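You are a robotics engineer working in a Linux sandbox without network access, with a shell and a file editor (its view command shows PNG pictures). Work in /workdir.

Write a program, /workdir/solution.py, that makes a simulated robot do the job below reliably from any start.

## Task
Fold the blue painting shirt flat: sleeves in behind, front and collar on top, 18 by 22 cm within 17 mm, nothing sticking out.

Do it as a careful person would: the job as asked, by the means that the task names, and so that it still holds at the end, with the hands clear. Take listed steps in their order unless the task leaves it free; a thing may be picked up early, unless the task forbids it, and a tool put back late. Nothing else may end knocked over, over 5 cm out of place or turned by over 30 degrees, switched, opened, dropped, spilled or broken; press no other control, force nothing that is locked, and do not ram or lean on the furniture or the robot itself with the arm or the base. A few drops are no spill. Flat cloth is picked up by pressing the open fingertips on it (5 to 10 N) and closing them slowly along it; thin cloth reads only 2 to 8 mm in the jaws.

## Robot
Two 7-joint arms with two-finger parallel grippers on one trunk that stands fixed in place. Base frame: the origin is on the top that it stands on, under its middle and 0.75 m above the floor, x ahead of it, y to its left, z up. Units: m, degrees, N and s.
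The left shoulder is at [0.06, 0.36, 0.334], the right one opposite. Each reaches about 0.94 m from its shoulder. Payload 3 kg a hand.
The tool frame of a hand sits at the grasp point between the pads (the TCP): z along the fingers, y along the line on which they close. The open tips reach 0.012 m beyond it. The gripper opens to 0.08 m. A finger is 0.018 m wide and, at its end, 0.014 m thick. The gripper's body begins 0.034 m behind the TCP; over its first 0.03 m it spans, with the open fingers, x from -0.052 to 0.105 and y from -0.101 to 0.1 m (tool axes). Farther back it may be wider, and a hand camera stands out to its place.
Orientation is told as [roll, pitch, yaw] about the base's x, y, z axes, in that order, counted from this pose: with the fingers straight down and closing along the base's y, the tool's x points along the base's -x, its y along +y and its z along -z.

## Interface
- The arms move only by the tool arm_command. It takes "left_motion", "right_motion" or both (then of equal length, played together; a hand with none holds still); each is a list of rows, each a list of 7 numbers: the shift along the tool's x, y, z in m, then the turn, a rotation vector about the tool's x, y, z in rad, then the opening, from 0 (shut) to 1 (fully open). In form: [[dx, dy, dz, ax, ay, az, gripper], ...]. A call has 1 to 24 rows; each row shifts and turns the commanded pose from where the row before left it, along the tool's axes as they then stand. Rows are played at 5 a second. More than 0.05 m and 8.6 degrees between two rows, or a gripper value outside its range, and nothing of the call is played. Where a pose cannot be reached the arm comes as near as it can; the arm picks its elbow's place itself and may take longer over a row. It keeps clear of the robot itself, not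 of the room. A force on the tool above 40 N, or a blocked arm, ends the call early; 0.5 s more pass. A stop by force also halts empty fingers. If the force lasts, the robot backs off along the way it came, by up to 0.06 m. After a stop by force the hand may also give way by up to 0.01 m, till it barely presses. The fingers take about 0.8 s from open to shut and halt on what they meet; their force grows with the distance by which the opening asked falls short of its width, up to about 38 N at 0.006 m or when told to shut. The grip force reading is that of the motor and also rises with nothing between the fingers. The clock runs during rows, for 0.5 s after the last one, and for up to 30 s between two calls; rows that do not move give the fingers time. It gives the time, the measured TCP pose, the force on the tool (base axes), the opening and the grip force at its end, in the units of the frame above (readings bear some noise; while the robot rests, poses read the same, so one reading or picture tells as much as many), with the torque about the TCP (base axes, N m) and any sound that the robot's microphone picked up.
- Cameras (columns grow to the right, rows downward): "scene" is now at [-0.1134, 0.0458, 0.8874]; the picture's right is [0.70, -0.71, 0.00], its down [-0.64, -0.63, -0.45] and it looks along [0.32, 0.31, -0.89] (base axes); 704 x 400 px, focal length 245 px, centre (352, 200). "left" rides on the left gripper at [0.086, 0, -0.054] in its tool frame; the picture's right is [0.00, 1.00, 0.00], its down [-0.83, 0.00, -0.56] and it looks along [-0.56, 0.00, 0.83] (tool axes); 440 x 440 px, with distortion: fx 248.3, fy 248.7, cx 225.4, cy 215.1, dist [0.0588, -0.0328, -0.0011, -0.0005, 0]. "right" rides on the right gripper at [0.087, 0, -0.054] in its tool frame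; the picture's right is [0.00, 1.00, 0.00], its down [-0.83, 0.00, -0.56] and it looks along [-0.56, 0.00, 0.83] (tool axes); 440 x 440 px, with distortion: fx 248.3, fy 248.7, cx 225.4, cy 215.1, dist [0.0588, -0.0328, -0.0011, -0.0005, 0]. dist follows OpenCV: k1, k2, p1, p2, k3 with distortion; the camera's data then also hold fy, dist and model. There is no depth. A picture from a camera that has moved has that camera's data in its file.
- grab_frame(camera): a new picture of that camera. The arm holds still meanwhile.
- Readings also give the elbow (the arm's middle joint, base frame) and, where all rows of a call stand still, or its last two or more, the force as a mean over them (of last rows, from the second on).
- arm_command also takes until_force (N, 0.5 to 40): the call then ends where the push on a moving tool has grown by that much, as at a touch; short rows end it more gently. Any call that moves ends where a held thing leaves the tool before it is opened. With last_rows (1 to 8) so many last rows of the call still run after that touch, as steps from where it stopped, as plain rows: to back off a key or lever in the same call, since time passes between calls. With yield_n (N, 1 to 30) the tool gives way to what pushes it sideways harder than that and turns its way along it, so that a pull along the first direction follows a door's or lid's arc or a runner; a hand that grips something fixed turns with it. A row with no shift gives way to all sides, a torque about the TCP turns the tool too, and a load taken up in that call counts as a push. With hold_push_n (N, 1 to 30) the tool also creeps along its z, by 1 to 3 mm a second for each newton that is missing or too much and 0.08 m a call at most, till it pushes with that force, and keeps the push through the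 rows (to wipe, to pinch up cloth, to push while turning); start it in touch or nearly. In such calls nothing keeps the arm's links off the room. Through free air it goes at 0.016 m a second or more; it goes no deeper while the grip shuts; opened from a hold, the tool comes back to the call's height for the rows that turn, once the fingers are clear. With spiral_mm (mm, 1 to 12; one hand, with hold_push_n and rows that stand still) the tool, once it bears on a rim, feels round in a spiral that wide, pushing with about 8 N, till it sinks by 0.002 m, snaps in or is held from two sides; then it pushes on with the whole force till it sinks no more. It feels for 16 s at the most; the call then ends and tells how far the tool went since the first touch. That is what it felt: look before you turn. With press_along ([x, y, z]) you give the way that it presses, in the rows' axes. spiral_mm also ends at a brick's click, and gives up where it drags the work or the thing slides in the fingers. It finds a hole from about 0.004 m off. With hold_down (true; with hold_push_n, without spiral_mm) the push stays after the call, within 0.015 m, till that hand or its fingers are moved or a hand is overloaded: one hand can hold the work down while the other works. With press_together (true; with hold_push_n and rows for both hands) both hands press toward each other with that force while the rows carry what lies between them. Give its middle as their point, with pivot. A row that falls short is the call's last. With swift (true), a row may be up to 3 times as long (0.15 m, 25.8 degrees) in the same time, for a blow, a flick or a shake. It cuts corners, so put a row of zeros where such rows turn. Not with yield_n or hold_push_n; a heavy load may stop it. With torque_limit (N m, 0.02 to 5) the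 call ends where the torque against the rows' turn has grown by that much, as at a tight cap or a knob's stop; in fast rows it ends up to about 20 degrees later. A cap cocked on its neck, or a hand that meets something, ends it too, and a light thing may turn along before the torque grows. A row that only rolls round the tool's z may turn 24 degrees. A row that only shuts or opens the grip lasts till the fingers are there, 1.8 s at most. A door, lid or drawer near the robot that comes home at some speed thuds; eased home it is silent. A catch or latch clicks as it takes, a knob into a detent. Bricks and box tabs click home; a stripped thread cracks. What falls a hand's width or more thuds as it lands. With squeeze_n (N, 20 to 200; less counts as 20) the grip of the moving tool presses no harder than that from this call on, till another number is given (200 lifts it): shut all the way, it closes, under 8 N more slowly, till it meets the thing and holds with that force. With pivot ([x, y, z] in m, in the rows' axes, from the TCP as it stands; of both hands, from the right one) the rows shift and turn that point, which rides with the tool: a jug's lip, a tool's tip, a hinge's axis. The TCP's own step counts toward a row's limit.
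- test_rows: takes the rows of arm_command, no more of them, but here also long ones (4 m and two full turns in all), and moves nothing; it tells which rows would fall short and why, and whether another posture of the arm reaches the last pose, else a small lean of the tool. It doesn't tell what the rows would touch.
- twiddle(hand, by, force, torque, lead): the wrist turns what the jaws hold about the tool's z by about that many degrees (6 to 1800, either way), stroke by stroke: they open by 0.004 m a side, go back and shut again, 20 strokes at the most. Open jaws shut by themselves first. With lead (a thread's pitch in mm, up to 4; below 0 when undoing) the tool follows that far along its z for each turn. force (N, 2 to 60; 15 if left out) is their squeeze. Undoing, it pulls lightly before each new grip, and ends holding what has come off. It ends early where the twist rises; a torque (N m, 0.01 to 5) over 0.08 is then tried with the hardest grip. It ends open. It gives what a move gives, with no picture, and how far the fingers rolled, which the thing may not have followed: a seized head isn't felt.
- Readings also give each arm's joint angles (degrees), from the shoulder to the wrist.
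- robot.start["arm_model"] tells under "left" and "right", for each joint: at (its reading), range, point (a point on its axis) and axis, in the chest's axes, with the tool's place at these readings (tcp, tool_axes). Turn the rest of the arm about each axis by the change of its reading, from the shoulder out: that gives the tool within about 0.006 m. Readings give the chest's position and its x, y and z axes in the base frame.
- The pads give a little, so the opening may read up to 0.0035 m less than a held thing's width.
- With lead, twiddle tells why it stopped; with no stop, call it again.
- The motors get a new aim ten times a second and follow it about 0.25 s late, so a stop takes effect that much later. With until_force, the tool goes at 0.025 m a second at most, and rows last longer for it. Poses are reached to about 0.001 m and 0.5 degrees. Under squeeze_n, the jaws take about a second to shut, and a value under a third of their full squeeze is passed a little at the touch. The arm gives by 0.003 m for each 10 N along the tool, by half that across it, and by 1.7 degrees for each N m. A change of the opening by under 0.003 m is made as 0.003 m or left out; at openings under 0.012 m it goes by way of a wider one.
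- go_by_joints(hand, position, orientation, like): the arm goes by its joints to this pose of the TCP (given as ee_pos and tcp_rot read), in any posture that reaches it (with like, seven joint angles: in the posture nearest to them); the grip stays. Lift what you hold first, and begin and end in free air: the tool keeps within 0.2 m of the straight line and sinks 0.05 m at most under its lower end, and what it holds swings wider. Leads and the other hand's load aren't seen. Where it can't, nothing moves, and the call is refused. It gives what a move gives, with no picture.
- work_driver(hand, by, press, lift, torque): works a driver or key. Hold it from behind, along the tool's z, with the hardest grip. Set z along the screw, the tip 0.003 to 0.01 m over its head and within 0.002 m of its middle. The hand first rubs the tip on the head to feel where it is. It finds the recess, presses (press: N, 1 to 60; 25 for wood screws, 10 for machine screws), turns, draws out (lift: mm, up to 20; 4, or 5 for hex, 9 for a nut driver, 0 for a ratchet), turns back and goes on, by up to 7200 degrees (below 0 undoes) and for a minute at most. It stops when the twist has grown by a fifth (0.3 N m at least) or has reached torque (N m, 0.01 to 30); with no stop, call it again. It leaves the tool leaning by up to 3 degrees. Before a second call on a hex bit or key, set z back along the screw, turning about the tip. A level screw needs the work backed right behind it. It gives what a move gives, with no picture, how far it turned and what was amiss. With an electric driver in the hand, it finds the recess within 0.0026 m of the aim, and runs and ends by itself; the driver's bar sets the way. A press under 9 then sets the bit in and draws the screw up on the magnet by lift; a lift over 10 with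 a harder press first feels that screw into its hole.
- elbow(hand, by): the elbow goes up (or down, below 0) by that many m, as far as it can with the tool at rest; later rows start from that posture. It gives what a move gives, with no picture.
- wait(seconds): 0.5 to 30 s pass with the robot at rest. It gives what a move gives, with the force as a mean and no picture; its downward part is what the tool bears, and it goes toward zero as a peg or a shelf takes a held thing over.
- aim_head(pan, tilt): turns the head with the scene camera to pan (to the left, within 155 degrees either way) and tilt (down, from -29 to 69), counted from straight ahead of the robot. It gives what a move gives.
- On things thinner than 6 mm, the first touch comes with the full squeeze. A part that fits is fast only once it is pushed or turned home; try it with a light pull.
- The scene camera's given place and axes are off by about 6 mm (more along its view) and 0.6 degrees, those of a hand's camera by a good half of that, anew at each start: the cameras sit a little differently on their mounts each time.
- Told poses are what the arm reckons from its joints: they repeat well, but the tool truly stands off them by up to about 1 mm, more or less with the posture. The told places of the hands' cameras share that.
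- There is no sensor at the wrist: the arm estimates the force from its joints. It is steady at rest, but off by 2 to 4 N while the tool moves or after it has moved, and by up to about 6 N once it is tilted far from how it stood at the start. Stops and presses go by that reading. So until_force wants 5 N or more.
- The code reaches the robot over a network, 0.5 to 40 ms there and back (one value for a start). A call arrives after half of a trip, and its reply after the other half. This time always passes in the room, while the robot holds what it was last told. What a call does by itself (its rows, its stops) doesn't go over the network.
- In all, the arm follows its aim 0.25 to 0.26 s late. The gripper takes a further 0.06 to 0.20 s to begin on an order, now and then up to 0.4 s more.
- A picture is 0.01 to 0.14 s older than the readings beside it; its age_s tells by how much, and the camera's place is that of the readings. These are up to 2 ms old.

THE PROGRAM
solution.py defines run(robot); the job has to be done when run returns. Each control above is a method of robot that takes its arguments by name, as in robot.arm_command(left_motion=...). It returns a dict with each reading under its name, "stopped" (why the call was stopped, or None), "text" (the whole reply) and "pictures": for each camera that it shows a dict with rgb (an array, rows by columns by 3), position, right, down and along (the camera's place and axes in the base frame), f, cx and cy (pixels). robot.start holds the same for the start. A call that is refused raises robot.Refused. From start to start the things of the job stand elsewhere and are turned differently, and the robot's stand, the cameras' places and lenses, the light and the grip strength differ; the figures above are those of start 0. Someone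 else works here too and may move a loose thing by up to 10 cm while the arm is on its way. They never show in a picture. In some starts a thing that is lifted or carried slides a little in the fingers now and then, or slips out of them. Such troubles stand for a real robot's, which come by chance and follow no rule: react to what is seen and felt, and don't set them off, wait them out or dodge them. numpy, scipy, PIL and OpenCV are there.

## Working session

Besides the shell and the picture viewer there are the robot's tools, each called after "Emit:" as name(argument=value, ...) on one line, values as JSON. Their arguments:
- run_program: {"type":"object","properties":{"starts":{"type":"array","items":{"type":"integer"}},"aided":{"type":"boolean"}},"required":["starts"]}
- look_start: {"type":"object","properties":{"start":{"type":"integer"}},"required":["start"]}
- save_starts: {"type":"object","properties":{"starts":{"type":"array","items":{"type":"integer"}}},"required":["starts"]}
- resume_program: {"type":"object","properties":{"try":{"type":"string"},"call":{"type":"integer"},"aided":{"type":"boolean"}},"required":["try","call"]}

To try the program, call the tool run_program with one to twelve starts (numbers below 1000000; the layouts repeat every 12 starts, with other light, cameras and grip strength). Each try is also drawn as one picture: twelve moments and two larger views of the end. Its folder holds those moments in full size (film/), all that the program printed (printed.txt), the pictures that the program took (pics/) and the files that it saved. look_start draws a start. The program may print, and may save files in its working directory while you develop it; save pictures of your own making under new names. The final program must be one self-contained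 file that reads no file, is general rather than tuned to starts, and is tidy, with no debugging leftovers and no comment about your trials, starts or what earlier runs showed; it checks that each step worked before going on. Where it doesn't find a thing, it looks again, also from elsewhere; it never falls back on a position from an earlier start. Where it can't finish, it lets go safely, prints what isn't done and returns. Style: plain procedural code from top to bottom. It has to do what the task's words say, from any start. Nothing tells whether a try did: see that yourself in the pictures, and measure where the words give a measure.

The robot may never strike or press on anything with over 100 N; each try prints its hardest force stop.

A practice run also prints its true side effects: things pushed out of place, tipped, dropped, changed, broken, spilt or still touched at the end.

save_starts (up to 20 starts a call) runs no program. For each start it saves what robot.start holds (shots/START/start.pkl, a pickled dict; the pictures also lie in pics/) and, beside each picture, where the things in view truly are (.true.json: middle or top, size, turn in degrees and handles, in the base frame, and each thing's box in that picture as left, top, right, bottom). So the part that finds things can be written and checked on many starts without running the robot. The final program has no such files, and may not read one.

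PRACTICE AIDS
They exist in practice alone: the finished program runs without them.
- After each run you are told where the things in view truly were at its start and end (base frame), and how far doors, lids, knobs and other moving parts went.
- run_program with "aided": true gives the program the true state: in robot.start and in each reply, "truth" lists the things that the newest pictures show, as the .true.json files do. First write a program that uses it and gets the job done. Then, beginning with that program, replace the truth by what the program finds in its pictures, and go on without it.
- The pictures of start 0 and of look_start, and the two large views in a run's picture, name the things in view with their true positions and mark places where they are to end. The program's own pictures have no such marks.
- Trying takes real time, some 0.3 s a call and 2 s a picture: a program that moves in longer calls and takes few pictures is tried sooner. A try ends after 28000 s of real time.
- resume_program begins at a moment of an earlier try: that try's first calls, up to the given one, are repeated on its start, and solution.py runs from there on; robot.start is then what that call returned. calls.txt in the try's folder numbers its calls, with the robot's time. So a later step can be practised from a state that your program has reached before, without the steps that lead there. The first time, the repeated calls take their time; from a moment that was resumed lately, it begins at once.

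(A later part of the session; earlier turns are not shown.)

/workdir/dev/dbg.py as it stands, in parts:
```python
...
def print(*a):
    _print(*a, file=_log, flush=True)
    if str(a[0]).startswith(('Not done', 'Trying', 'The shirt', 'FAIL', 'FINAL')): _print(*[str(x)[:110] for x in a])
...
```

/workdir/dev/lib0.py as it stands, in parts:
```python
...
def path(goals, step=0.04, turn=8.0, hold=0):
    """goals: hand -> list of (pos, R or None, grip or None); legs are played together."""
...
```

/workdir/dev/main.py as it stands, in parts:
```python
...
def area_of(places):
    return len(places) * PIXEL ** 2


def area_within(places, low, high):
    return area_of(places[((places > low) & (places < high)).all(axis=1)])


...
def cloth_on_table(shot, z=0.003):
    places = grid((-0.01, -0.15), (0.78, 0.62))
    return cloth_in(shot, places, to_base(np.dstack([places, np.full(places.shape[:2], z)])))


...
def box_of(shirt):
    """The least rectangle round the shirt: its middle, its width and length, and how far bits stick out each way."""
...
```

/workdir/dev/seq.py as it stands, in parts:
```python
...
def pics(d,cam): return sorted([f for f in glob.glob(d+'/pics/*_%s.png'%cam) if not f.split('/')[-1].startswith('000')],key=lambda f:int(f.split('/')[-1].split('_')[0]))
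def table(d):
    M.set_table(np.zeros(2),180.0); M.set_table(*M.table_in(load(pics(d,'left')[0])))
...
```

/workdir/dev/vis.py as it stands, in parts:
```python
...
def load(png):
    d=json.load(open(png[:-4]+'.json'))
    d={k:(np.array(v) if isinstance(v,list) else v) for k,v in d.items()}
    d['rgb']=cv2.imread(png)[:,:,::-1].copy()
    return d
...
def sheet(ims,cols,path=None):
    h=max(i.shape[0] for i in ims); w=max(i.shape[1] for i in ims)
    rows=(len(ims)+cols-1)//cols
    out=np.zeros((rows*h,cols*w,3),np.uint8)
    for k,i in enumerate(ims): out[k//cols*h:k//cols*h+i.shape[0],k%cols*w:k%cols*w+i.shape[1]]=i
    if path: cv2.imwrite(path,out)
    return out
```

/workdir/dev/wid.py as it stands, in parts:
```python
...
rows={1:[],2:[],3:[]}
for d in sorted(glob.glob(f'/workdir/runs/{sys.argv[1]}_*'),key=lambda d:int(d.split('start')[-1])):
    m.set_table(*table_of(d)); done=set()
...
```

```bash
cd /workdir && sed -n 660,920p solution.py
```

```text
def lay_flat(middle, across):
    """Lifts the shirt by its hem and draws it down flat on its front, with the hem toward the wall."""
    span, start = SHIRT_WIDTH - 0.032, np.array([0.36, 0.21])
    turns = [pair(middle + share * (start - middle), 0.47, span, across + share * (-90 - across), (0, 22 * share))
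             for share in (0.33, 0.67, 1.0)]
    carry(through(pair(middle, 0.05, span_now(), across, (12, 0)),
                  pair(middle + (0, 0.06), 0.40, span, across), *turns), step=0.04)
    for hand in HANDS:
        swing(hand, turns[-1][hand])
    # The right hand leans so that its wrist passes its own shoulder with room to spare.
    room = to_table(SHOULDER["right"])[1] - start[1] - span / 2
    dodge = np.degrees(np.arcsin(np.clip((0.33 - room) / HAND_LENGTH, 0, 0.53)))
    way = [(0.36, 0.47, 22), (0.5, 0.46, 22), (0.5, 0.425, 22), (0.48, 0.39, 22), (0.3, 0.21, dodge),
           (0.115, 0.032, 15)]
    carry(through(*(pair((u, start[1]), z, span, -90, (0, lean)) for u, z, lean in way)), step=0.048)
    let_go(*HANDS)


# ---------------------------------------------------------------- folding

def lengthwise(shirt):
    """The shirt in its own frame, or None: s runs from the hem to the collar, t from its far side to its near one."""
    outline = shirt["outline"]
    lowest = np.percentile(outline[:, 0], 5)
    band = outline[(outline[:, 0] > lowest + 0.04) & (outline[:, 0] < lowest + 0.22)]
    if len(band) < 300:
        return None
    (far, along), (near, along_near) = (fit_line(band[sign * (band[:, 1] - band[:, 1].mean()) >= 0])
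                                        for sign in (-1, 1))
    heading, near_heading = (heading_of(line * np.sign(line[0])) for line in (along, along_near))
    if abs(heading) > 8 or abs(near_heading - heading) > 9:
        return None
    axes = np.array([unit(heading), unit(heading + 90)])
    width, local = (near - far) @ axes[1], (outline - far) @ axes.T
    hem = local[(local[:, 0] < 0) & (np.abs(local[:, 1] - width / 2) < 0.4 * width), 0]
    if len(hem) == 0:
        return None
    origin = far + np.median(hem) * axes[0]
    lying = {name: (shirt[name] - origin) @ axes.T for name in ("outline", "inside", "pale")}
    return dict(lying, origin=origin, axes=axes, heading=heading, width=width, length=lying["outline"][:, 0].max())


def place_on(lying, s, t):
    return lying["origin"] + np.array([s, t]) @ lying["axes"]


def edge_at(lying, axis, value, sign):
    """How far the shirt reaches, one way or the other, where its s (axis 0) or t (axis 1) has this value."""
    inside = lying["inside"]
    reach = inside[np.abs(inside[:, axis] - value) < 0.004, 1 - axis]
    require(len(reach), "the shirt does not lie as it should")
    return sign * (sign * reach).max()


def side_spots(lying, sign, middle, limit, deeper):
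    """Where to pinch a side, as s and t: the right hand by the hem, the left one high on the sleeve."""
    upper = lying["inside"][lying["inside"][:, 0] > 0.33]
    t = middle + sign * min((sign * (upper[:, 1] - middle)).max() - 0.012, limit) - sign * deeper
    return {"left": np.array([edge_at(lying, 1, t - sign * 0.012, 1) - 0.022, t]),
            "right": np.array([0.018, edge_at(lying, 0, 0.025, sign) - sign * (EDGE_INSET + deeper)])}


def arc_over(starts, ends):
    """Carries both hands over from their starts to their ends, and lets go there."""
    ways = {}
    for hand in HANDS:
        stretch = ends[hand] - starts[hand]
        ways[hand] = [changed(pose_now(hand), place=starts[hand] + (1 - np.cos(angle)) / 2 * stretch,
                              z=0.02 + 0.009 * angle / np.pi + 0.4 * np.linalg.norm(stretch) * np.sin(angle))
                      for angle in np.linspace(0, np.pi, 9)[1:]]
    carry(ways, step=0.03)
    let_go(*HANDS)


def fold_far_side(lying, deeper):
    """Draws the shirt by its far side to where the rest can be reached, and folds that side over."""
    middle = lying["width"] / 2
    spots = side_spots(lying, -1, middle, min(0.2, place_on(lying, 0.35, middle)[1] - 0.024), deeper)
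    poses = {hand: pose_at(place_on(lying, *spots[hand]), 0.016, lying["heading"], EDGE_OPENING) for hand in HANDS}
    for hand in HANDS:
        approach(hand, poses[hand])
    require(pinch(poses), "the far side could not be picked up")
    crease, origin = middle - STRIP_WIDTH / 2, np.array([0.088, 0.115 - middle])
    held = {hand: spots[hand] + (0, EDGE_OPENING / 2) for hand in HANDS}
    starts = {hand: origin + held[hand] for hand in HANDS}
    carry({hand: [changed(pose_now(hand), z=0.024), pose_at(starts[hand], 0.024, 0)] for hand in HANDS}, step=0.015)
    arc_over(starts, {hand: origin + (held[hand][0], 2 * crease - held[hand][1]) for hand in HANDS})


def fold_near_side(lying, deeper):
    """Folds the near side over; the slack makes up for what each pinch gathers and for how far it rolls back."""
    spots = side_spots(lying, 1, STRIP_WIDTH / 2, 0.205, deeper)
    poses = {hand: pose_at(place_on(lying, *spots[hand]), 0.016, lying["heading"] + turn, EDGE_OPENING)
             for hand, turn in zip(HANDS, (-160, 0))}
    go_to("right", changed(poses["right"], z=0.1))
    approach("left", poses["left"])
    require(pinch(poses), "the near side could not be picked up")
    held = {hand: spots[hand] - (0, EDGE_OPENING / 2) for hand in HANDS}
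    slack = {"left": 0.03, "right": -0.01 if deeper else 0.006}
    arc_over({hand: place_on(lying, *held[hand]) for hand in HANDS},
             {hand: place_on(lying, held[hand][0], 2 * STRIP_WIDTH + slack[hand] - held[hand][1]) for hand in HANDS})


def brush_collar_down(lying):
    """Strokes each shoulder toward the hem with one fingertip, which turns over an edge that stands up."""
    hem = place_on(lying, 0.0, lying["width"] / 2)[0]
    ways = {}
    for hand, sign in zip(HANDS, (-1, 1)):
        now = pose_now(hand)
        ways[hand] = [pose_at((max(hem + s, 0.135), now[1]), z, now[3], FULL_OPENING, roll=sign * 8)
                      for s, z in ((0.16, 0.09), (0.15, 0.05), (0.11, 0.047), (0.065, 0.047), (0.05, 0.1))]
    move(ways, step=0.02)


def fold_in_half(lying, deeper):
    """Takes the shoulders over to the hem, on a way that keeps the lifted part hanging straight down."""
    sides = {sign: edge_at(lying, 0, 0.39, sign) for sign in (-1, 1)}
    askew = sum(edge_at(lying, 0, 0.05, sign) - sides[sign] for sign in sides) / 2
    poses, ways = {}, {}
    for hand, sign, aside in (("left", -1, (-0.18, -0.08)), ("right", 1, (-0.04, 0.08))):
        t = sides[sign] - sign * 0.014
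        s = edge_at(lying, 1, t, 1) - 0.022 - deeper
        heading = lying["heading"] + sign * 90
        # The roll makes the outer fingertip bear on the collar, though the inner one stands on more layers.
        poses[hand] = pose_at(place_on(lying, s, t), 0.018, heading, 0.028, roll=-sign * 5)
        approach(hand, changed(poses[hand], place=poses[hand][:2] + aside))
        held = s - 0.012
        stretch = 2 * held - lying["length"] - 0.005
        ways[hand] = [pose_at(place_on(lying, held - share * stretch, t + share * askew), z + rise * stretch,
                              heading, lean=-10 * tilt, roll=sign * 20 * tilt)
                      for share, rise, z, tilt in ((0.02, 0.06, 0.02, 0), (0.42, 0.45, 0.02, 1),
                                                   (0.58, 0.45, 0.02, 1), (1.0, 0.0, 0.033, 0))]
        ways[hand][-1][0] = max(ways[hand][-1][0], 0.112)
    require(pinch(poses), "the shoulders could not be picked up")
    carry(ways, step=0.025)
    let_go(*HANDS)
    brush_collar_down(lying)


# ---------------------------------------------------------------- checking

def box_of(shirt):
    """The least rectangle round the shirt: its middle, its width and length, and how far bits stick out each way."""
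    middle, _, angle = cv2.minAreaRect((shirt["outline"] / PIXEL).astype(np.float32))
    local = shirt["inside"] @ np.array([unit(angle), unit(angle + 90)]).T
    local = local[:, np.argsort(np.ptp(local, axis=0))]
    proud = []
    for axis in (0, 1):
        bands = np.floor(local[:, 1 - axis] / 0.005)
        reaches = np.array([[(sign * local[bands == band, axis]).max() for band in np.unique(bands)]
                            for sign in (-1, 1)])
        proud.append((reaches.max(axis=1) - np.percentile(reaches, 70, axis=1)).max())
    return np.array(middle) * PIXEL, np.ptp(local, axis=0), proud


def is_folded():
    """Looks closely at the bundle: it has its size, nothing sticks out and the print lies spread out on top."""
    go_to("left", view_pose((0.23, 0.1), 0.42))
    shirt = cloth_on_table(picture("left"), 0.012)
    if not shirt:
        return False
    middle, size, proud = box_of(shirt)
    return (np.abs(size - OUTLINE_BLUR - FOLDED_SIZE).max() < TOLERANCE - 0.005 and max(proud) < 0.012
            and area_of(shirt["inside"]) > 0.7 * size.prod()
            and area_within(shirt["pale"], middle - (0.1, 0.07), middle + (0.1, 0.07)) > 0.0036)


def lies_as(stage, shirt):
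    """Whether the shirt lies as it should at a stage, within the reach of the next one."""
    if stage == FOLDED:
        return area_of(shirt["inside"]) < 0.05 and is_folded()
    lying = lengthwise(shirt)
    widths = {FLAT: (0.3, 0.34), ONE_SIDE_IN: (0.228, 0.272), BOTH_SIDES_IN: (0.16, 0.195)}[stage]
    if not (lying and widths[0] < lying["width"] < widths[1] and abs(lying["length"] - SHIRT_LENGTH) < 0.025
            and 0.055 < lying["origin"][0] < 0.125 and 0.01 < lying["origin"][1] < 0.09):
        return False
    low, high = (0.03, 0.02), (0.35, lying["width"] - 0.02)
    if area_within(lying["pale"], low, high) > 0.0005:
        return False
    if stage == FLAT:
        return area_of(lying["inside"]) > 0.128
    if stage == ONE_SIDE_IN:
        return lying["outline"][:, 1].min() > -0.01
    _, size, proud = box_of(shirt)
    return abs(size[0] - OUTLINE_BLUR - FOLDED_SIZE[0]) < TOLERANCE - 0.003 and proud[0] < 0.012


def stage_reached(aim, shirt):
    """The stage aimed at if the shirt lies so, else the one before it if it still lies so, else a heap."""
    for stage in (aim, aim - 1):
        if stage > HEAP and lies_as(stage, shirt):
            return stage
    return HEAP


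# ---------------------------------------------------------------- the job

def advance(stage, shirt, misses):
    """Takes the shirt a stage further; after a miss it is pinched a little deeper."""
    if stage == HEAP:
        lay_flat(*take_hem(lay_out_hem(shirt)))
    else:
        fold = {FLAT: fold_far_side, ONE_SIDE_IN: fold_near_side, BOTH_SIDES_IN: fold_in_half}[stage]
        fold(lengthwise(shirt), 0.003 * misses)


def clear_hands():
    """Puts the shirt down and takes the hands away one by one, each as far as the other lets it."""
    troubles = RuntimeError, state["robot"].Refused
    with suppress(*troubles):
        put_down()
        draw_apart()
    for hand in ("right", "left", "right"):
        with suppress(*troubles):
            if not holds(hand):
                approach(hand, park_pose(hand))


def fold_shirt():
    """Looks at the shirt and takes it a stage further till it is folded; a spoilt fold is begun anew."""
    aim, misses = HEAP, 0
    for _ in range(MOST_STEPS):
        try:
            put_down()
            shirt = survey()
            stage = stage_reached(aim, shirt)
            if stage == FOLDED:
                return True
            misses = misses + 1 if stage == aim - 1 else 0
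            if misses > 3:
                stage, misses = HEAP, 0
            if stage == HEAP and not time_is_left():
                break
            aim = stage + 1
            advance(stage, shirt, misses)
        except (RuntimeError, state["robot"].Refused) as trouble:
            print("Trying again:", trouble)
            clear_hands()
    return False


def run(robot):
    state.update(robot=robot, reading=robot.start, opening={hand: FULL_OPENING for hand in HANDS})
    try:
        find_table()
        if fold_shirt():
            print("The shirt is folded.")
            return
        print("Not done: the shirt is not folded as asked.")
    except (RuntimeError, robot.Refused) as trouble:
        print("Not done: the shirt is not folded;", trouble)
    command({hand: [[0, 0, 0, 0, 0, 0, 0.4]] * 4 for hand in HANDS})
```

```bash
cd /workdir && ls runs/051_start368/pics/*.png | xargs -n1 basename | tr '\n' ' '; echo; head -5 runs/051_start368/calls.txt; wc -l runs/051_start368/calls.txt; python dev/seq.py 051 368 12:24; ls dev
```

```text
000_left.png 000_right.png 000_scene.png 003_scene.png 005_left.png 009_left.png 013_left.png 026_right.png 030_right.png 039_scene.png 049_left.png 071_left.png 089_left.png 106_left.png 121_left.png 123_left.png 126_left.png 134_left.png 138_left.png 145_left.png 149_left.png 156_left.png 160_left.png 172_right.png 175_right.png 183_scene.png 191_left.png 195_left.png 206_right.png 209_right.png 217_scene.png 225_left.png 228_left.png 240_right.png 243_right.png 251_scene.png 259_left.png 262_left.png 273_right.png 276_right.png 284_scene.png 290_right.png 293_right.png 301_scene.png 309_left.png 312_left.png 324_right.png 327_right.png 334_scene.png 340_right.png 343_right.png 351_scene.png 359_left.png 362_left.png 373_right.png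 376_right.png 383_scene.png 391_left.png 408_left.png 422_left.png 436_left.png 449_left.png 451_left.png 
1 2.7 s arm_command
2 3.9 s aim_head
3 3.9 s grab_frame
4 6.8 s go_by_joints
5 6.9 s grab_frame
401 runs/051_start368/calls.txt
368 [0.7403335860209553, -0.10319784043226315] 135.02853853875718
cast.py
cast2.py
cmp.py
core.py
dbg.py
e1.py
e2.py
fin.py
force.py
grip.py
hang.py
hang2.py
hang3.py
hang4.py
hemtest.py
lib0.py
main.py
main_032.py
main_036.py
main_037.py
main_045.py
main_047.py
main_048.py
main_050.py
missed.py
mk.sh
mkres.py
ms.py
odd.py
offline.py
par.py
pin.py
pr.py
pr2.py
pv.py
rel.py
res245.py
res83.py
resume.py
rv.py
seq.py
sh.py
short.py
sq.py
steps.py
story.py
tab.py
tail.py
taper.py
tv.py
twist.py
vis.py
w3.py
wid.py
x1.py
```

View /workdir/pics/m1.png

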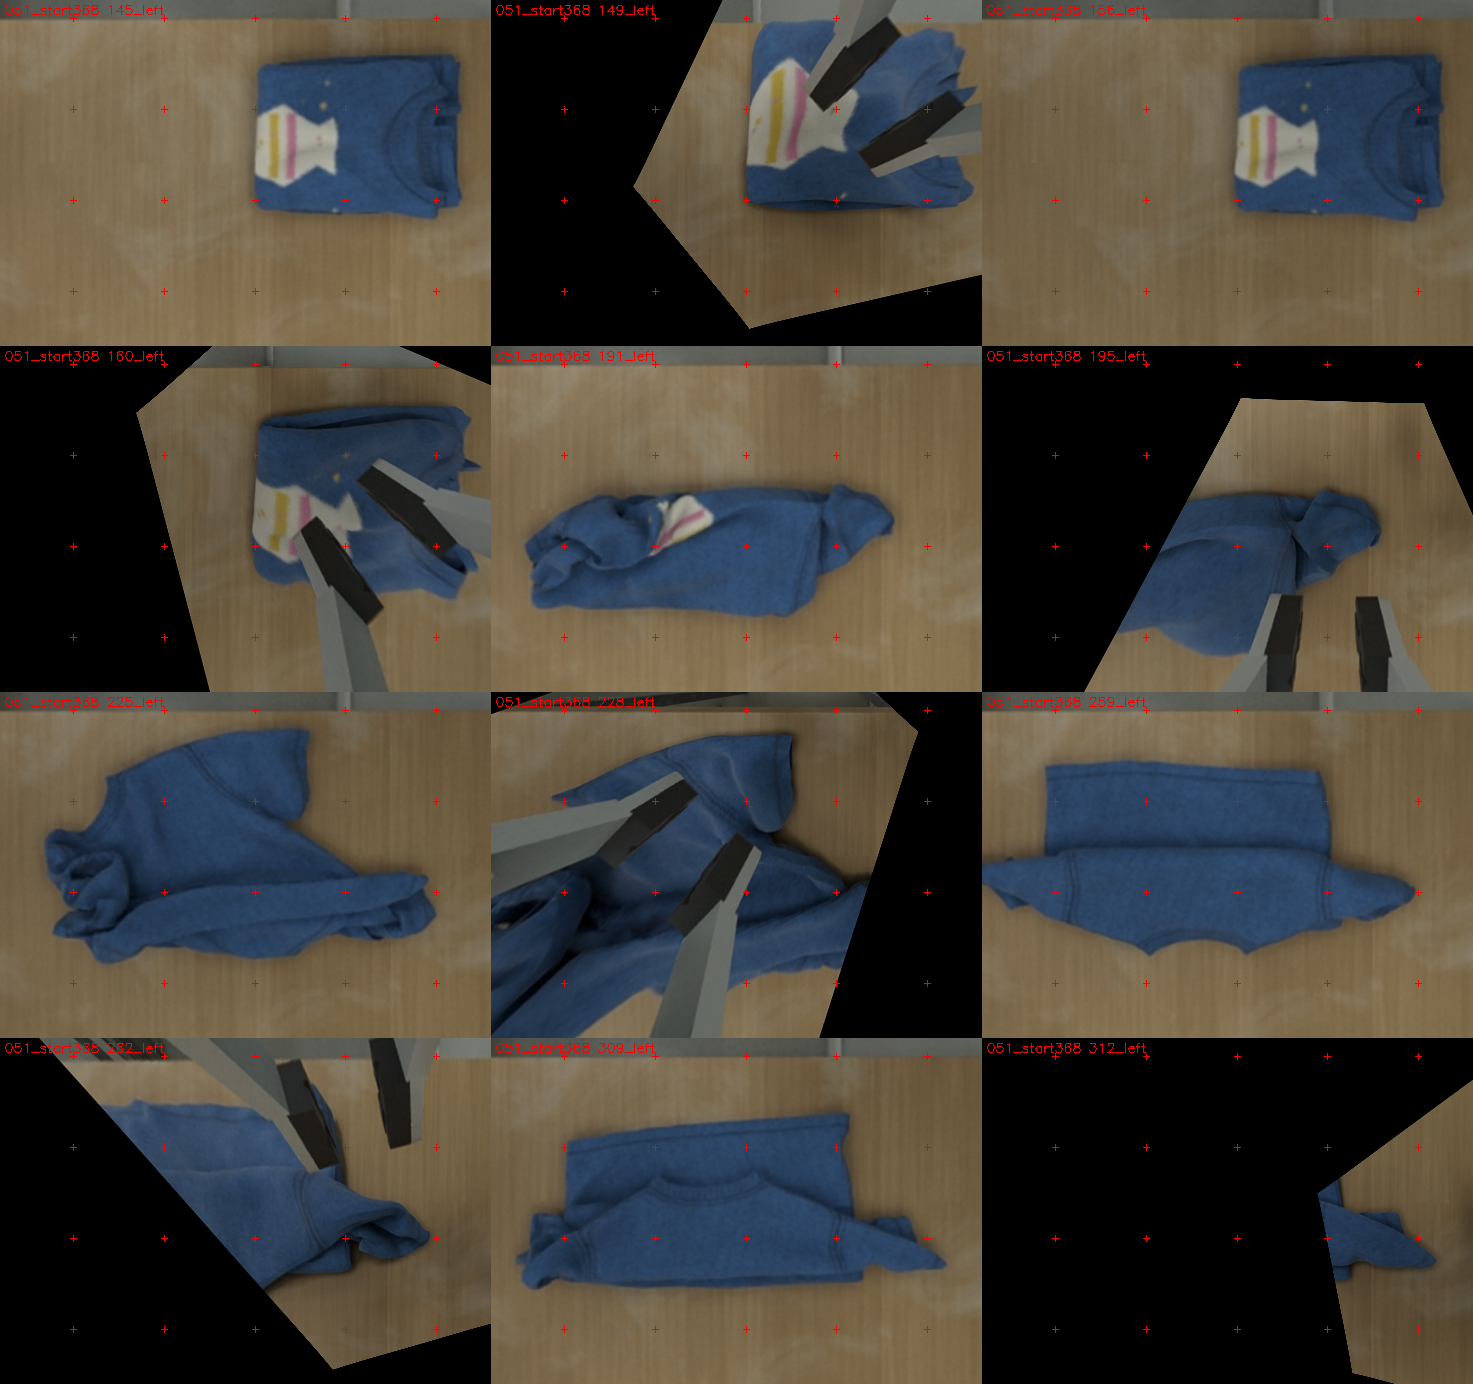

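```bash
cd /workdir && cat > dev/why.py <<'EOF'
import sys,glob; sys.path.insert(0,'/workdir/dev')
import numpy as np, main as M, seq
from vis import load
def show(d,f):
    seq.table(d)
    sh=M.cloth_on_table(load(f),0.012); mid,size,proud=M.box_of(sh)
    print(d.split('/')[-1],f.split('/')[-1],'size %.1f %.1f'%tuple(1000*(size-M.OUTLINE_BLUR)),'proud %.1f %.1f'%tuple(1000*np.array(proud)),'fill %.2f'%(M.area_of(sh['inside'])/size.prod()),'pale %.4f'%M.area_within(sh['pale'],mid-(0.1,0.07),mid+(0.1,0.07)), 'allpale %.4f'%M.area_of(sh['pale']))
d='/workdir/runs/051_start368'
show(d,d+'/pics/123_left.png')
for d in sorted(glob.glob('/workdir/runs/051_*'))+sorted(glob.glob('/workdir/runs/048_*'))+sorted(glob.glob('/workdir/runs/047_*')):
    show(d,seq.pics(d,'left')[-1])
EOF
python dev/why.py; tail -60 log.txt
```

```text
051_start368 123_left.png size 166.0 211.6 proud 0.7 0.9 fill 0.81 pale 0.0054 allpale 0.0065
051_start360 121_left.png size 177.8 216.5 proud 0.8 3.5 fill 0.85 pale 0.0039 allpale 0.0053
051_start361 122_left.png size 178.3 214.7 proud 3.9 3.0 fill 0.78 pale 0.0053 allpale 0.0066
051_start362 136_left.png size 173.9 220.0 proud 1.4 3.7 fill 0.82 pale 0.0049 allpale 0.0062
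051_start363 121_left.png size 173.2 214.5 proud 5.0 2.6 fill 0.80 pale 0.0046 allpale 0.0059
051_start364 120_left.png size 172.0 211.0 proud 2.0 2.0 fill 0.78 pale 0.0062 allpale 0.0071
051_start365 140_left.png size 180.6 219.4 proud 2.1 1.8 fill 0.83 pale 0.0042 allpale 0.0056
051_start366 120_left.png size 182.2 227.9 proud 1.3 4.8 fill 0.83 pale 0.0042 allpale 0.0062
051_start367 121_left.png size 184.0 225.1 proud 2.8 4.0 fill 0.84 pale 0.0038 allpale 0.0058
051_start368 451_left.png size 168.0 214.0 proud 1.0 4.0 fill 0.79 pale 0.0056 allpale 0.0067
051_start369 122_left.png size 177.9 218.0 proud 3.7 4.2 fill 0.79 pale 0.0054 allpale 0.0067
051_start370 121_left.png size 175.9 221.8 proud 2.6 3.5 fill 0.82 pale 0.0042 allpale 0.0061
051_start371 151_left.png size 186.0 222.0 proud 3.0 6.0 fill 0.82 pale 0.0041 allpale 0.0059
048_start240 120_left.png size 177.3 210.3 proud 4.1 5.6 fill 0.76 pale 0.0063 allpale 0.0076
048_start241 129_left.png size 182.5 217.0 proud 2.0 6.0 fill 0.81 pale 0.0052 allpale 0.0064
048_start242 120_left.png size 179.1 213.4 proud 4.4 2.3 fill 0.78 pale 0.0055 allpale 0.0066
048_start243 121_left.png size 182.5 219.2 proud 3.2 3.8 fill 0.80 pale 0.0047 allpale 0.0064
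048_start244 120_left.png size 188.3 205.2 proud 4.0 5.3 fill 0.75 pale 0.0064 allpale 0.0070
048_start245 122_left.png size 178.2 218.8 proud 3.5 1.8 fill 0.86 pale 0.0031 allpale 0.0047
048_start246 121_left.png size 178.9 210.0 proud 4.4 3.0 fill 0.80 pale 0.0053 allpale 0.0065
048_start247 128_left.png size 182.0 223.0 proud 1.0 4.0 fill 0.84 pale 0.0042 allpale 0.0058
048_start248 135_left.png size 181.0 230.0 proud 2.0 5.2 fill 0.81 pale 0.0035 allpale 0.0056
048_start249 121_left.png size 180.4 221.1 proud 2.8 4.9 fill 0.80 pale 0.0054 allpale 0.0066
048_start250 120_left.png size 176.6 220.3 proud 0.7 1.1 fill 0.84 pale 0.0046 allpale 0.0059
048_start251 122_left.png size 170.0 211.0 proud 1.0 4.0 fill 0.80 pale 0.0055 allpale 0.0062
047_start108 120_left.png size 177.2 211.6 proud 0.8 2.6 fill 0.81 pale 0.0057 allpale 0.0065
047_start109 121_left.png size 165.7 224.8 proud 1.4 4.5 fill 0.77 pale 0.0049 allpale 0.0067
047_start110 121_left.png size 172.3 215.8 proud 3.4 4.9 fill 0.77 pale 0.0056 allpale 0.0071
047_start111 121_left.png size 171.8 216.6 proud 0.8 2.4 fill 0.81 pale 0.0056 allpale 0.0067
047_start112 122_left.png size 175.6 220.3 proud 2.5 6.2 fill 0.78 pale 0.0054 allpale 0.0068
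047_start113 121_left.png size 178.2 219.2 proud 4.2 2.2 fill 0.80 pale 0.0054 allpale 0.0067
047_start114 300_left.png size 182.5 215.3 proud 4.3 6.8 fill 0.78 pale 0.0057 allpale 0.0072
047_start115 120_left.png size 177.2 215.4 proud 1.3 2.2 fill 0.81 pale 0.0050 allpale 0.0061
047_start116 121_left.png size 174.8 217.8 proud 2.5 2.4 fill 0.81 pale 0.0049 allpale 0.0062
047_start117 121_left.png size 183.2 216.8 proud 2.5 1.8 fill 0.82 pale 0.0046 allpale 0.0059
047_start118 161_left.png size 175.9 217.6 proud 1.3 5.2 fill 0.80 pale 0.0053 allpale 0.0067
047_start119 127_left.png size 181.2 220.7 proud 2.6 2.4 fill 0.83 pale 0.0041 allpale 0.0057
```

View /workdir/runs/051_start360/film.png

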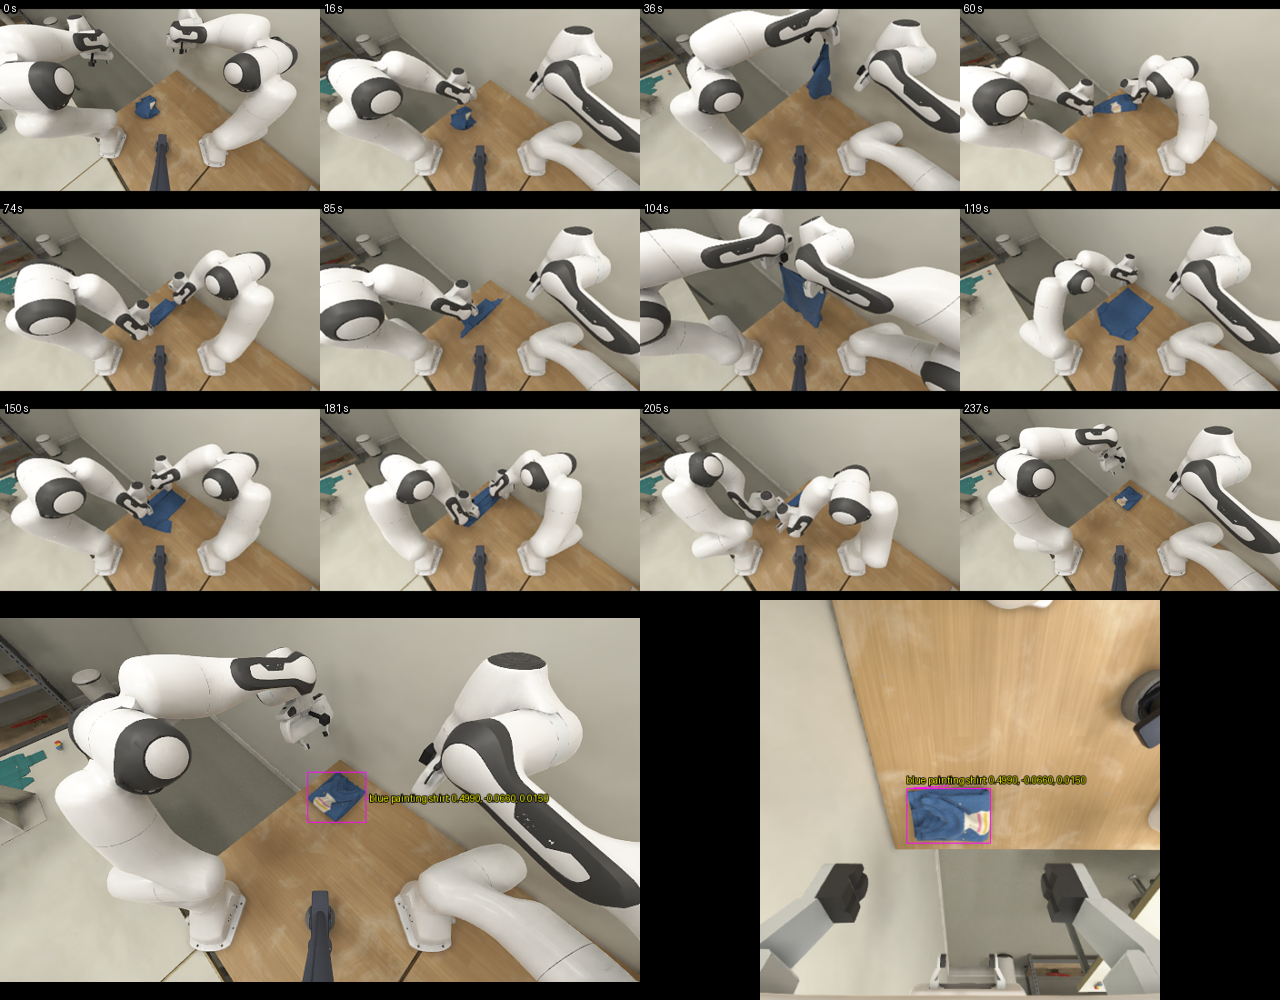

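```bash
cd /workdir && cat > dev/ends.py <<'EOF'
import sys,glob; sys.path.insert(0,'/workdir/dev')
import numpy as np, cv2
from vis import sheet
ims=[]
for d in sorted(glob.glob(f'/workdir/runs/{sys.argv[1]}_*')):
    im=cv2.imread(d+'/film.png')[600:1000,0:640]
    m=(im[...,0]>200)&(im[...,1]<90)&(im[...,2]>200)
    ys,xs=np.nonzero(m); x0=max(xs.min()-15,0); y0=max(ys.min()-20,0)
    crop=np.zeros((100,290,3),np.uint8); c=im[y0:y0+100,x0:x0+290]; crop[:c.shape[0],:c.shape[1]]=c
    crop=cv2.resize(crop,None,fx=1.85,fy=1.85,interpolation=cv2.INTER_CUBIC)
    cv2.putText(crop,d.split('start')[-1],(150,22),0,0.7,(0,0,255),2); ims.append(crop)
sheet(ims,3,'/workdir/pics/m2.png')
EOF
python dev/ends.py 051
```

```text
(no output)
```

View /workdir/pics/m2.png

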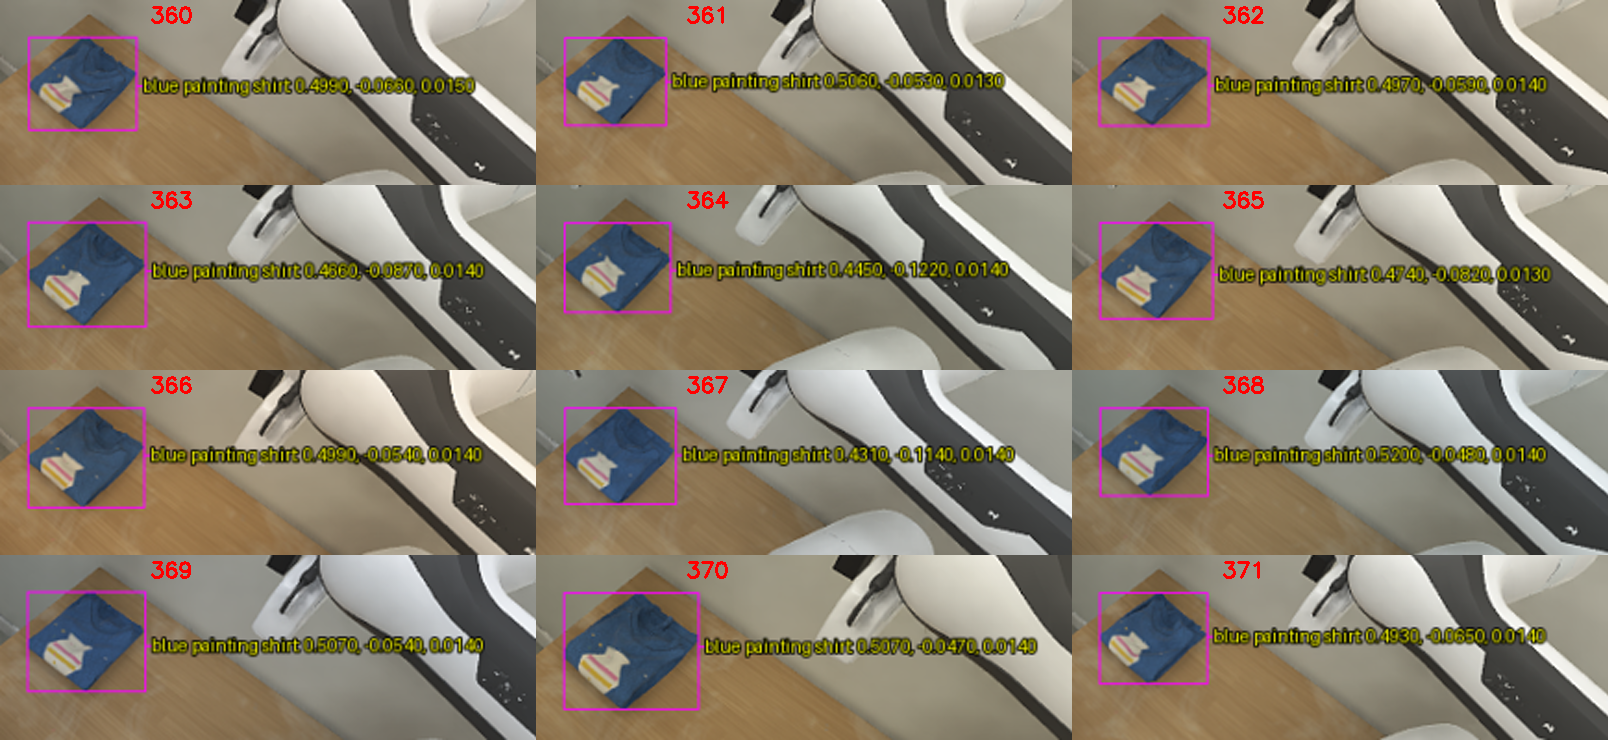

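```bash
cd /workdir && head -40 dev/par.py; echo ----; head -40 dev/ms.py; echo ----; head -30 dev/res245.py; ls runs/051_start360/pics | grep png | tr '\n' ' '
```

```text
P_T, P_S, P_O, P_R = 0.016, 0.027, 0.024, 7
----
"""ms.py cols scale file... -> pics/m0.png"""
import sys,os; sys.path.insert(0,'/workdir/dev')
from vis import *
cols,sc=int(sys.argv[1]),float(sys.argv[2]); ims=[]
for f in sys.argv[3:]:
    b=os.path.basename(f); im=cv2.imread(f)
    im=cv2.copyMakeBorder(im[:,132:572],0,40,0,0,0) if 'scene' in b else im[::-1,::-1].copy()
    im=cv2.resize(im,None,fx=sc,fy=sc,interpolation=cv2.INTER_AREA if sc<1 else cv2.INTER_CUBIC)
    cv2.putText(im,f.split('start')[-1].split('/')[0]+' '+b[:-4],(4,14),0,0.45,(0,0,255),1); ims.append(im)
sheet(ims,cols,'/workdir/pics/m0.png')
----

def _run(robot):
    state.update(robot=robot, reading=robot.start, opening={hand: 0.0 for hand in HANDS})
    set_table(np.array([0.7023500189683922, -0.1385533316117243]), 134.66321529011404)
    _print(*[arm(h) for h in HANDS])
    for c in ('left', 'right', 'scene'): picture(c)
    _print(state['truth'])
    let_go(*HANDS)
    for c in ('left', 'right'): picture(c)
    _print(state['truth']['top_z'], *[arm(h) for h in HANDS])
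    brush_collar_down(dict(origin=np.array([0.08, 0.036]), axes=np.eye(2), width=0.175))
    is_folded() if survey() else 0
    _print(state['truth'])
000_left.png 000_right.png 000_scene.png 003_scene.png 005_left.png 009_left.png 013_left.png 026_right.png 030_right.png 039_scene.png 049_left.png 071_left.png 087_left.png 104_left.png 119_left.png 121_left.png 
```

```bash
cd /workdir && tail -5 runs/051_start360/calls.txt; tail -3 runs/051_start371/calls.txt; cat > dev/probe.py <<'EOF'
def run(robot):
    reply = robot.grab_frame(camera="left")
    print(reply["truth"])
EOF
cp dev/probe.py solution.py; cat dev/mkres.py | head -20
```

```text
91 230.2 s go_by_joints
92 234.8 s go_by_joints
93 234.8 s grab_frame
94 236.9 s go_by_joints
95 237.0 s grab_frame
118 292.5 s grab_frame
119 294.6 s go_by_joints
120 294.6 s grab_frame
"""mkres.py RUN 'STAGE 3 -> 3' aim -> dev/resume.py and the call numbers"""
import sys,glob,re
run,tag,aim=sys.argv[1],sys.argv[2],int(sys.argv[3])
tables={}
for d in sorted(glob.glob(f'/workdir/runs/{run}_*'),key=lambda d:int(d.split('start')[-1])):
    L=open(d+'/log.txt').read().split('\n')
    idx=[i for i,l in enumerate(L) if l.startswith(tag)]
    if not idx: continue
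    t=[l for l in L if l.startswith('TABLE')][-1]
    v=[float(x) for x in re.findall(r'-?\d+\.\d+(?:e-?\d+)?',t)]
    i=idx[0]
    while not re.match(r'\s*\d+\.\d/',L[i]): i-=1
    clock=float(L[i].split('/')[0])
    calls=[l.split() for l in open(d+'/calls.txt') if l[0].isdigit()]
    c=min((c for c in calls if c[3]!='grab_frame'),key=lambda c:abs(float(c[1])-clock))
    tables[(d.split('/')[-1],clock)]=v
    print(d.split('/')[-1],'call',c[0],clock)
open('/workdir/dev/resume.py','w').write(f'''
TABLES = {tables!r}
AIM = {aim}
```

Emit:
resume_program(try="051_start360", call=95, aided=true)

```text
start 360: the program ran to its end; ended at 237 s after 1 calls; force stops 0; side effects: none; picture: runs/052_start360/film.png
truly, at the start (base frame, m): blue painting shirt middle [0.295, 0.14, 0.022], its own corners (two of the hem, then the upper outer ends) [[0.301, 0.196, 0.003], [0.298, 0.134, 0.002], [0.225, 0.143, 0.001], [0.416, 0.12, 0.002]], the middle of its top edge [0.302, 0.083, 0.002], 22% lying open
truly, at the end (base frame, m): blue painting shirt middle [0.499, -0.066, 0.015], its own corners (two of the hem, then the upper outer ends) [[0.6, -0.13, 0.025], [0.552, -0.17, 0.018], [0.454, -0.108, 0.009], [0.521, -0.019, 0.011]], the middle of its top edge [0.548, -0.127, 0.006], 27% lying open
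[{'name': 'blue painting shirt', 'centre': [0.499, -0.066, 0.015], 'corners': [[0.526, -0.211, 0.012], [0.647, -0.082, 0.012], [0.489, 0.056, 0.019], [0.374, -0.063, 0.013]], 'top_z': 0.046, 'own_corners': [[0.6, -0.13, 0.025], [0.552, -0.17, 0.018], [0.454, -0.108, 0.009], [0.521, -0.019, 0.011]], 'lies_open': 0.27, 'neck': [0.548, -0.127, 0.006]}]
```

Emit:
resume_program(try="051_start371", call=120, aided=true)

```text
start 371: the program ran to its end; ended at 295 s after 1 calls; force stops 0; side effects: none; picture: runs/053_start371/film.png
truly, at the start (base frame, m): blue painting shirt middle [0.302, 0.081, 0.022], its own corners (two of the hem, then the upper outer ends) [[0.314, 0.135, 0.003], [0.304, 0.074, 0.002], [0.233, 0.092, 0.001], [0.42, 0.047, 0.002]], the middle of its top edge [0.302, 0.023, 0.002], 22% lying open
truly, at the end (base frame, m): blue painting shirt middle [0.493, -0.065, 0.014], its own corners (two of the hem, then the upper outer ends) [[0.589, -0.135, 0.01], [0.54, -0.184, 0.018], [0.468, -0.095, 0.012], [0.517, 0.015, 0.011]], the middle of its top edge [0.553, -0.12, 0.006], 27% lying open
[{'name': 'blue painting shirt', 'centre': [0.493, -0.065, 0.014], 'corners': [[0.509, -0.213, 0.002], [0.641, -0.095, 0.002], [0.487, 0.057, 0.018], [0.369, -0.067, 0.016]], 'top_z': 0.037, 'own_corners': [[0.589, -0.135, 0.01], [0.54, -0.184, 0.018], [0.468, -0.095, 0.012], [0.517, 0.015, 0.011]], 'lies_open': 0.27, 'neck': [0.553, -0.12, 0.006]}]
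```

```bash
cd /workdir && cp dev/main.py solution.py && md5sum solution.py && grep -h -o "top_z[^,]*" runs/04[5-9]_*/log.txt runs/050_*/log.txt 2>/dev/null | tail -5; ls runs | cut -c1-3 | sort | uniq -c | tail -14; cat dev/dbg.py; cat dev/mk.sh
```

```text
04538d72ec715e2db359e4126e81c7fd  solution.py
     12 037
     12 038
      5 042
      4 043
      3 044
      4 045
      1 046
     12 047
     12 048
      1 049
     12 050
     12 051
      1 052
      1 053


import time, traceback
T0 = time.time()
_print = print
_log = open('log.txt', 'w')
EVENTS = []
def print(*a):
    _print(*a, file=_log, flush=True)
    if str(a[0]).startswith(('Not done', 'Trying', 'The shirt', 'FAIL', 'FINAL')): _print(*[str(x)[:110] for x in a])
def arm(h):
    x = state['reading']
    return '| %s %s F%s w%.1f g%.0f J%s e%.2f' % (h[0], ' '.join('%.3f' % v for v in pose_now(h)[:3]) + ' %.0f' % pose_now(h)[3], np.round(x[h + '_wrist_force']).astype(int), 1000 * x[h + '_grip_width'], x[h + '_grip_force'], np.round(x[h + '_joint angles'][:6]).astype(int), to_table(x[h + '_elbow'])[0])
_command = command
def command(rows, **options):
    r = _command(rows, **options)
    x = state['reading']
    far = [l[40:200] for l in x['text'].split('\n') if 'out of reach' in l]
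    print('%5.1f/%3.0f n=%d %s' % (x['clock'], time.time() - T0, len(next(iter(rows.values()))), ','.join(options)), *[arm(h) for h in rows], '' if 'as was asked' in (r or '') else (r or '')[:200], *(['SHORT'] + far if far else []))
    return r
def picture(camera):
    r = state['robot'].grab_frame(camera=camera)
    for t in r.get('truth', []):
        if 'shirt' in t['name'] and 'axes' in state:
            c = np.array(t['corners'])[:, :2]
            print('      truth', camera, [np.round(to_table(p), 3).tolist() for p in t['own_corners'] + [t['neck']]], np.round([np.linalg.norm(c[0] - c[1]), np.linalg.norm(c[1] - c[2])], 3), t['lies_open'], t['top_z'])
            state['truth'] = t
    return r['pictures'][camera]
_set_table = set_table
def set_table(corner, heading):
    print('TABLE', list(map(float, corner)), heading)
    _set_table(corner, heading)
_swing = swing
def swing(hand, pose):
    try:
        _swing(hand, pose)
    except Exception as e:
        print('SWING FAILED', hand, np.round(pose, 3).tolist(), repr(e), *[arm(h) for h in HANDS])
        raise
    print('%5.1f/%3.0f swing' % (state['reading']['clock'], time.time() - T0), arm(hand), state['reading']['stopped'] or '')
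_stage_reached = stage_reached
def stage_reached(aim, shirt):
    l = lengthwise(shirt)
    r = _stage_reached(aim, shirt)
    print('STAGE', aim, '->', r, 'area %.4f' % area_of(shirt['inside']), l and {k: np.round(v, 3).tolist() for k, v in l.items() if k in ('origin', 'heading', 'width', 'length')})
    EVENTS.append(r)
    return r
_box_of = box_of
def box_of(shirt):
    r = _box_of(shirt)
    print('BOX', np.round(r[1], 4), np.round(r[2], 4), 'pale %.4f' % area_of(shirt['pale']))
    state['box'] = r
    return r
_hold_up = hold_up
def hold_up():
    h = _hold_up()
    print('HANG span %.3f depth %.3f area %.3f mid %.3f' % (h['span'], h['depth'], area_of(h['inside']), h['inside'][:, 0].mean() - h['span'] / 2), hangs_by_sleeves(h), shows_front(h))
    EVENTS.append(('S' if hangs_by_sleeves(h) else 'd' if h['span'] > 0.41 else 'o') + ('f' if shows_front(h) else ''))
    return h
_pinch = pinch
def pinch(poses):
    r = _pinch(poses)
    if not r: EVENTS.append('miss'); print('MISS')
    return r
_advance = advance
def advance(stage, shirt, misses):
    try:
        _advance(stage, shirt, misses)
    except Exception as e:
        print('ERROR', repr(e), [f.name for f in traceback.extract_tb(e.__traceback__)][1:])
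        raise
_run = run
def run(robot):
    try:
        _run(robot)
    except Exception as e:
        print(traceback.format_exc())
        print('FAIL', repr(e))
    print('FINAL', ' '.join(map(str, EVENTS)), np.round(state.get('box', [0, 0])[1], 3), state.get('truth', {}).get('top_z'))
#!/bin/sh
cd /workdir; cat dev/main.py dev/dbg.py > solution.py; for f in "$@"; do cat dev/$f.py >> solution.py; done; python -c "import solution"; date
```

```bash
cd /workdir && for r in 030 031 032 033 034 035 036 037 038 042 043 044 045 046 049 050; do echo -n "$r: "; for d in runs/${r}_*; do [ -f $d/log.txt ] && grep -h '^FINAL' $d/log.txt | awk -v s=${d##*start} '{printf "%s=%s ", s, $NF}'; done; echo; done; python - <<'EOF'
import numpy as np
for c in ([[0.526, -0.211], [0.647, -0.082], [0.489, 0.056], [0.374, -0.063]],[[0.509, -0.213], [0.641, -0.095], [0.487, 0.057], [0.369, -0.067]]):
    c=np.array(c); print(np.linalg.norm(c-np.roll(c,1,0),axis=1))
EOF
ls runs/051_start360/film; python dev/seq.py 051 360,371,363 -4:
```

```text
030: 15=0.033 
031: 15=0.041 
032: 24=0.043 25=0.044 26=0.046 27=0.039 28=0.071 29=0.044 30=0.039 31=0.042 32=0.043 33=0.062 34=0.041 35=0.045 
033: 26=0.041 28=0.045 33=0.056 36=0.043 37=0.042 38=0.037 39=0.047 40=0.042 41=0.046 42=0.044 43=0.057 45=0.07 
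034: 26=0.064 28=0.064 43=0.064 
035: 26=0.034 33=0.037 38=0.039 43=0.046 44=0.039 45=0.041 46=0.049 47=0.036 52=0.042 57=0.046 
036: 33=0.038 43=0.041 48=0.042 49=0.037 50=0.038 51=0.043 53=0.037 54=0.027 55=0.046 56=0.037 58=0.047 64=0.036 
037: 65=0.039 66=0.044 67=0.037 68=0.047 69=0.042 70=0.037 71=0.041 72=0.044 73=0.047 74=0.039 75=0.04 76=0.047 
038: 77=0.04 78=0.069 79=0.038 80=0.065 81=0.049 82=0.05 83=0.068 84=0.051 85=0.042 86=0.037 87=0.062 88=0.042 
042: 
043: 
044: 
045: 
046: 83=0.048 
049: 245=0.048 
050: 120=0.044 121=0.045 122=0.04 123=0.045 124=0.04 125=0.039 126=0.044 127=0.039 128=0.035 129=0.066 130=0.075 131=0.044 
[0.21215089 0.17686718 0.20978084 0.16548716]
[0.20227704 0.17705366 0.2163793  0.17117243]
00_0s.png
01_16s.png
02_36s.png
03_60s.png
04_74s.png
05_85s.png
06_104s.png
07_119s.png
08_150s.png
09_181s.png
10_205s.png
11_237s.png
360 [0.7380727878545882, -0.10716244964252442] 134.86107914355532
371 [0.7321993251944195, -0.10285858011427337] 135.18263439574162
363 [0.6990782171962344, -0.13525823684792457] 135.2498180450686
```

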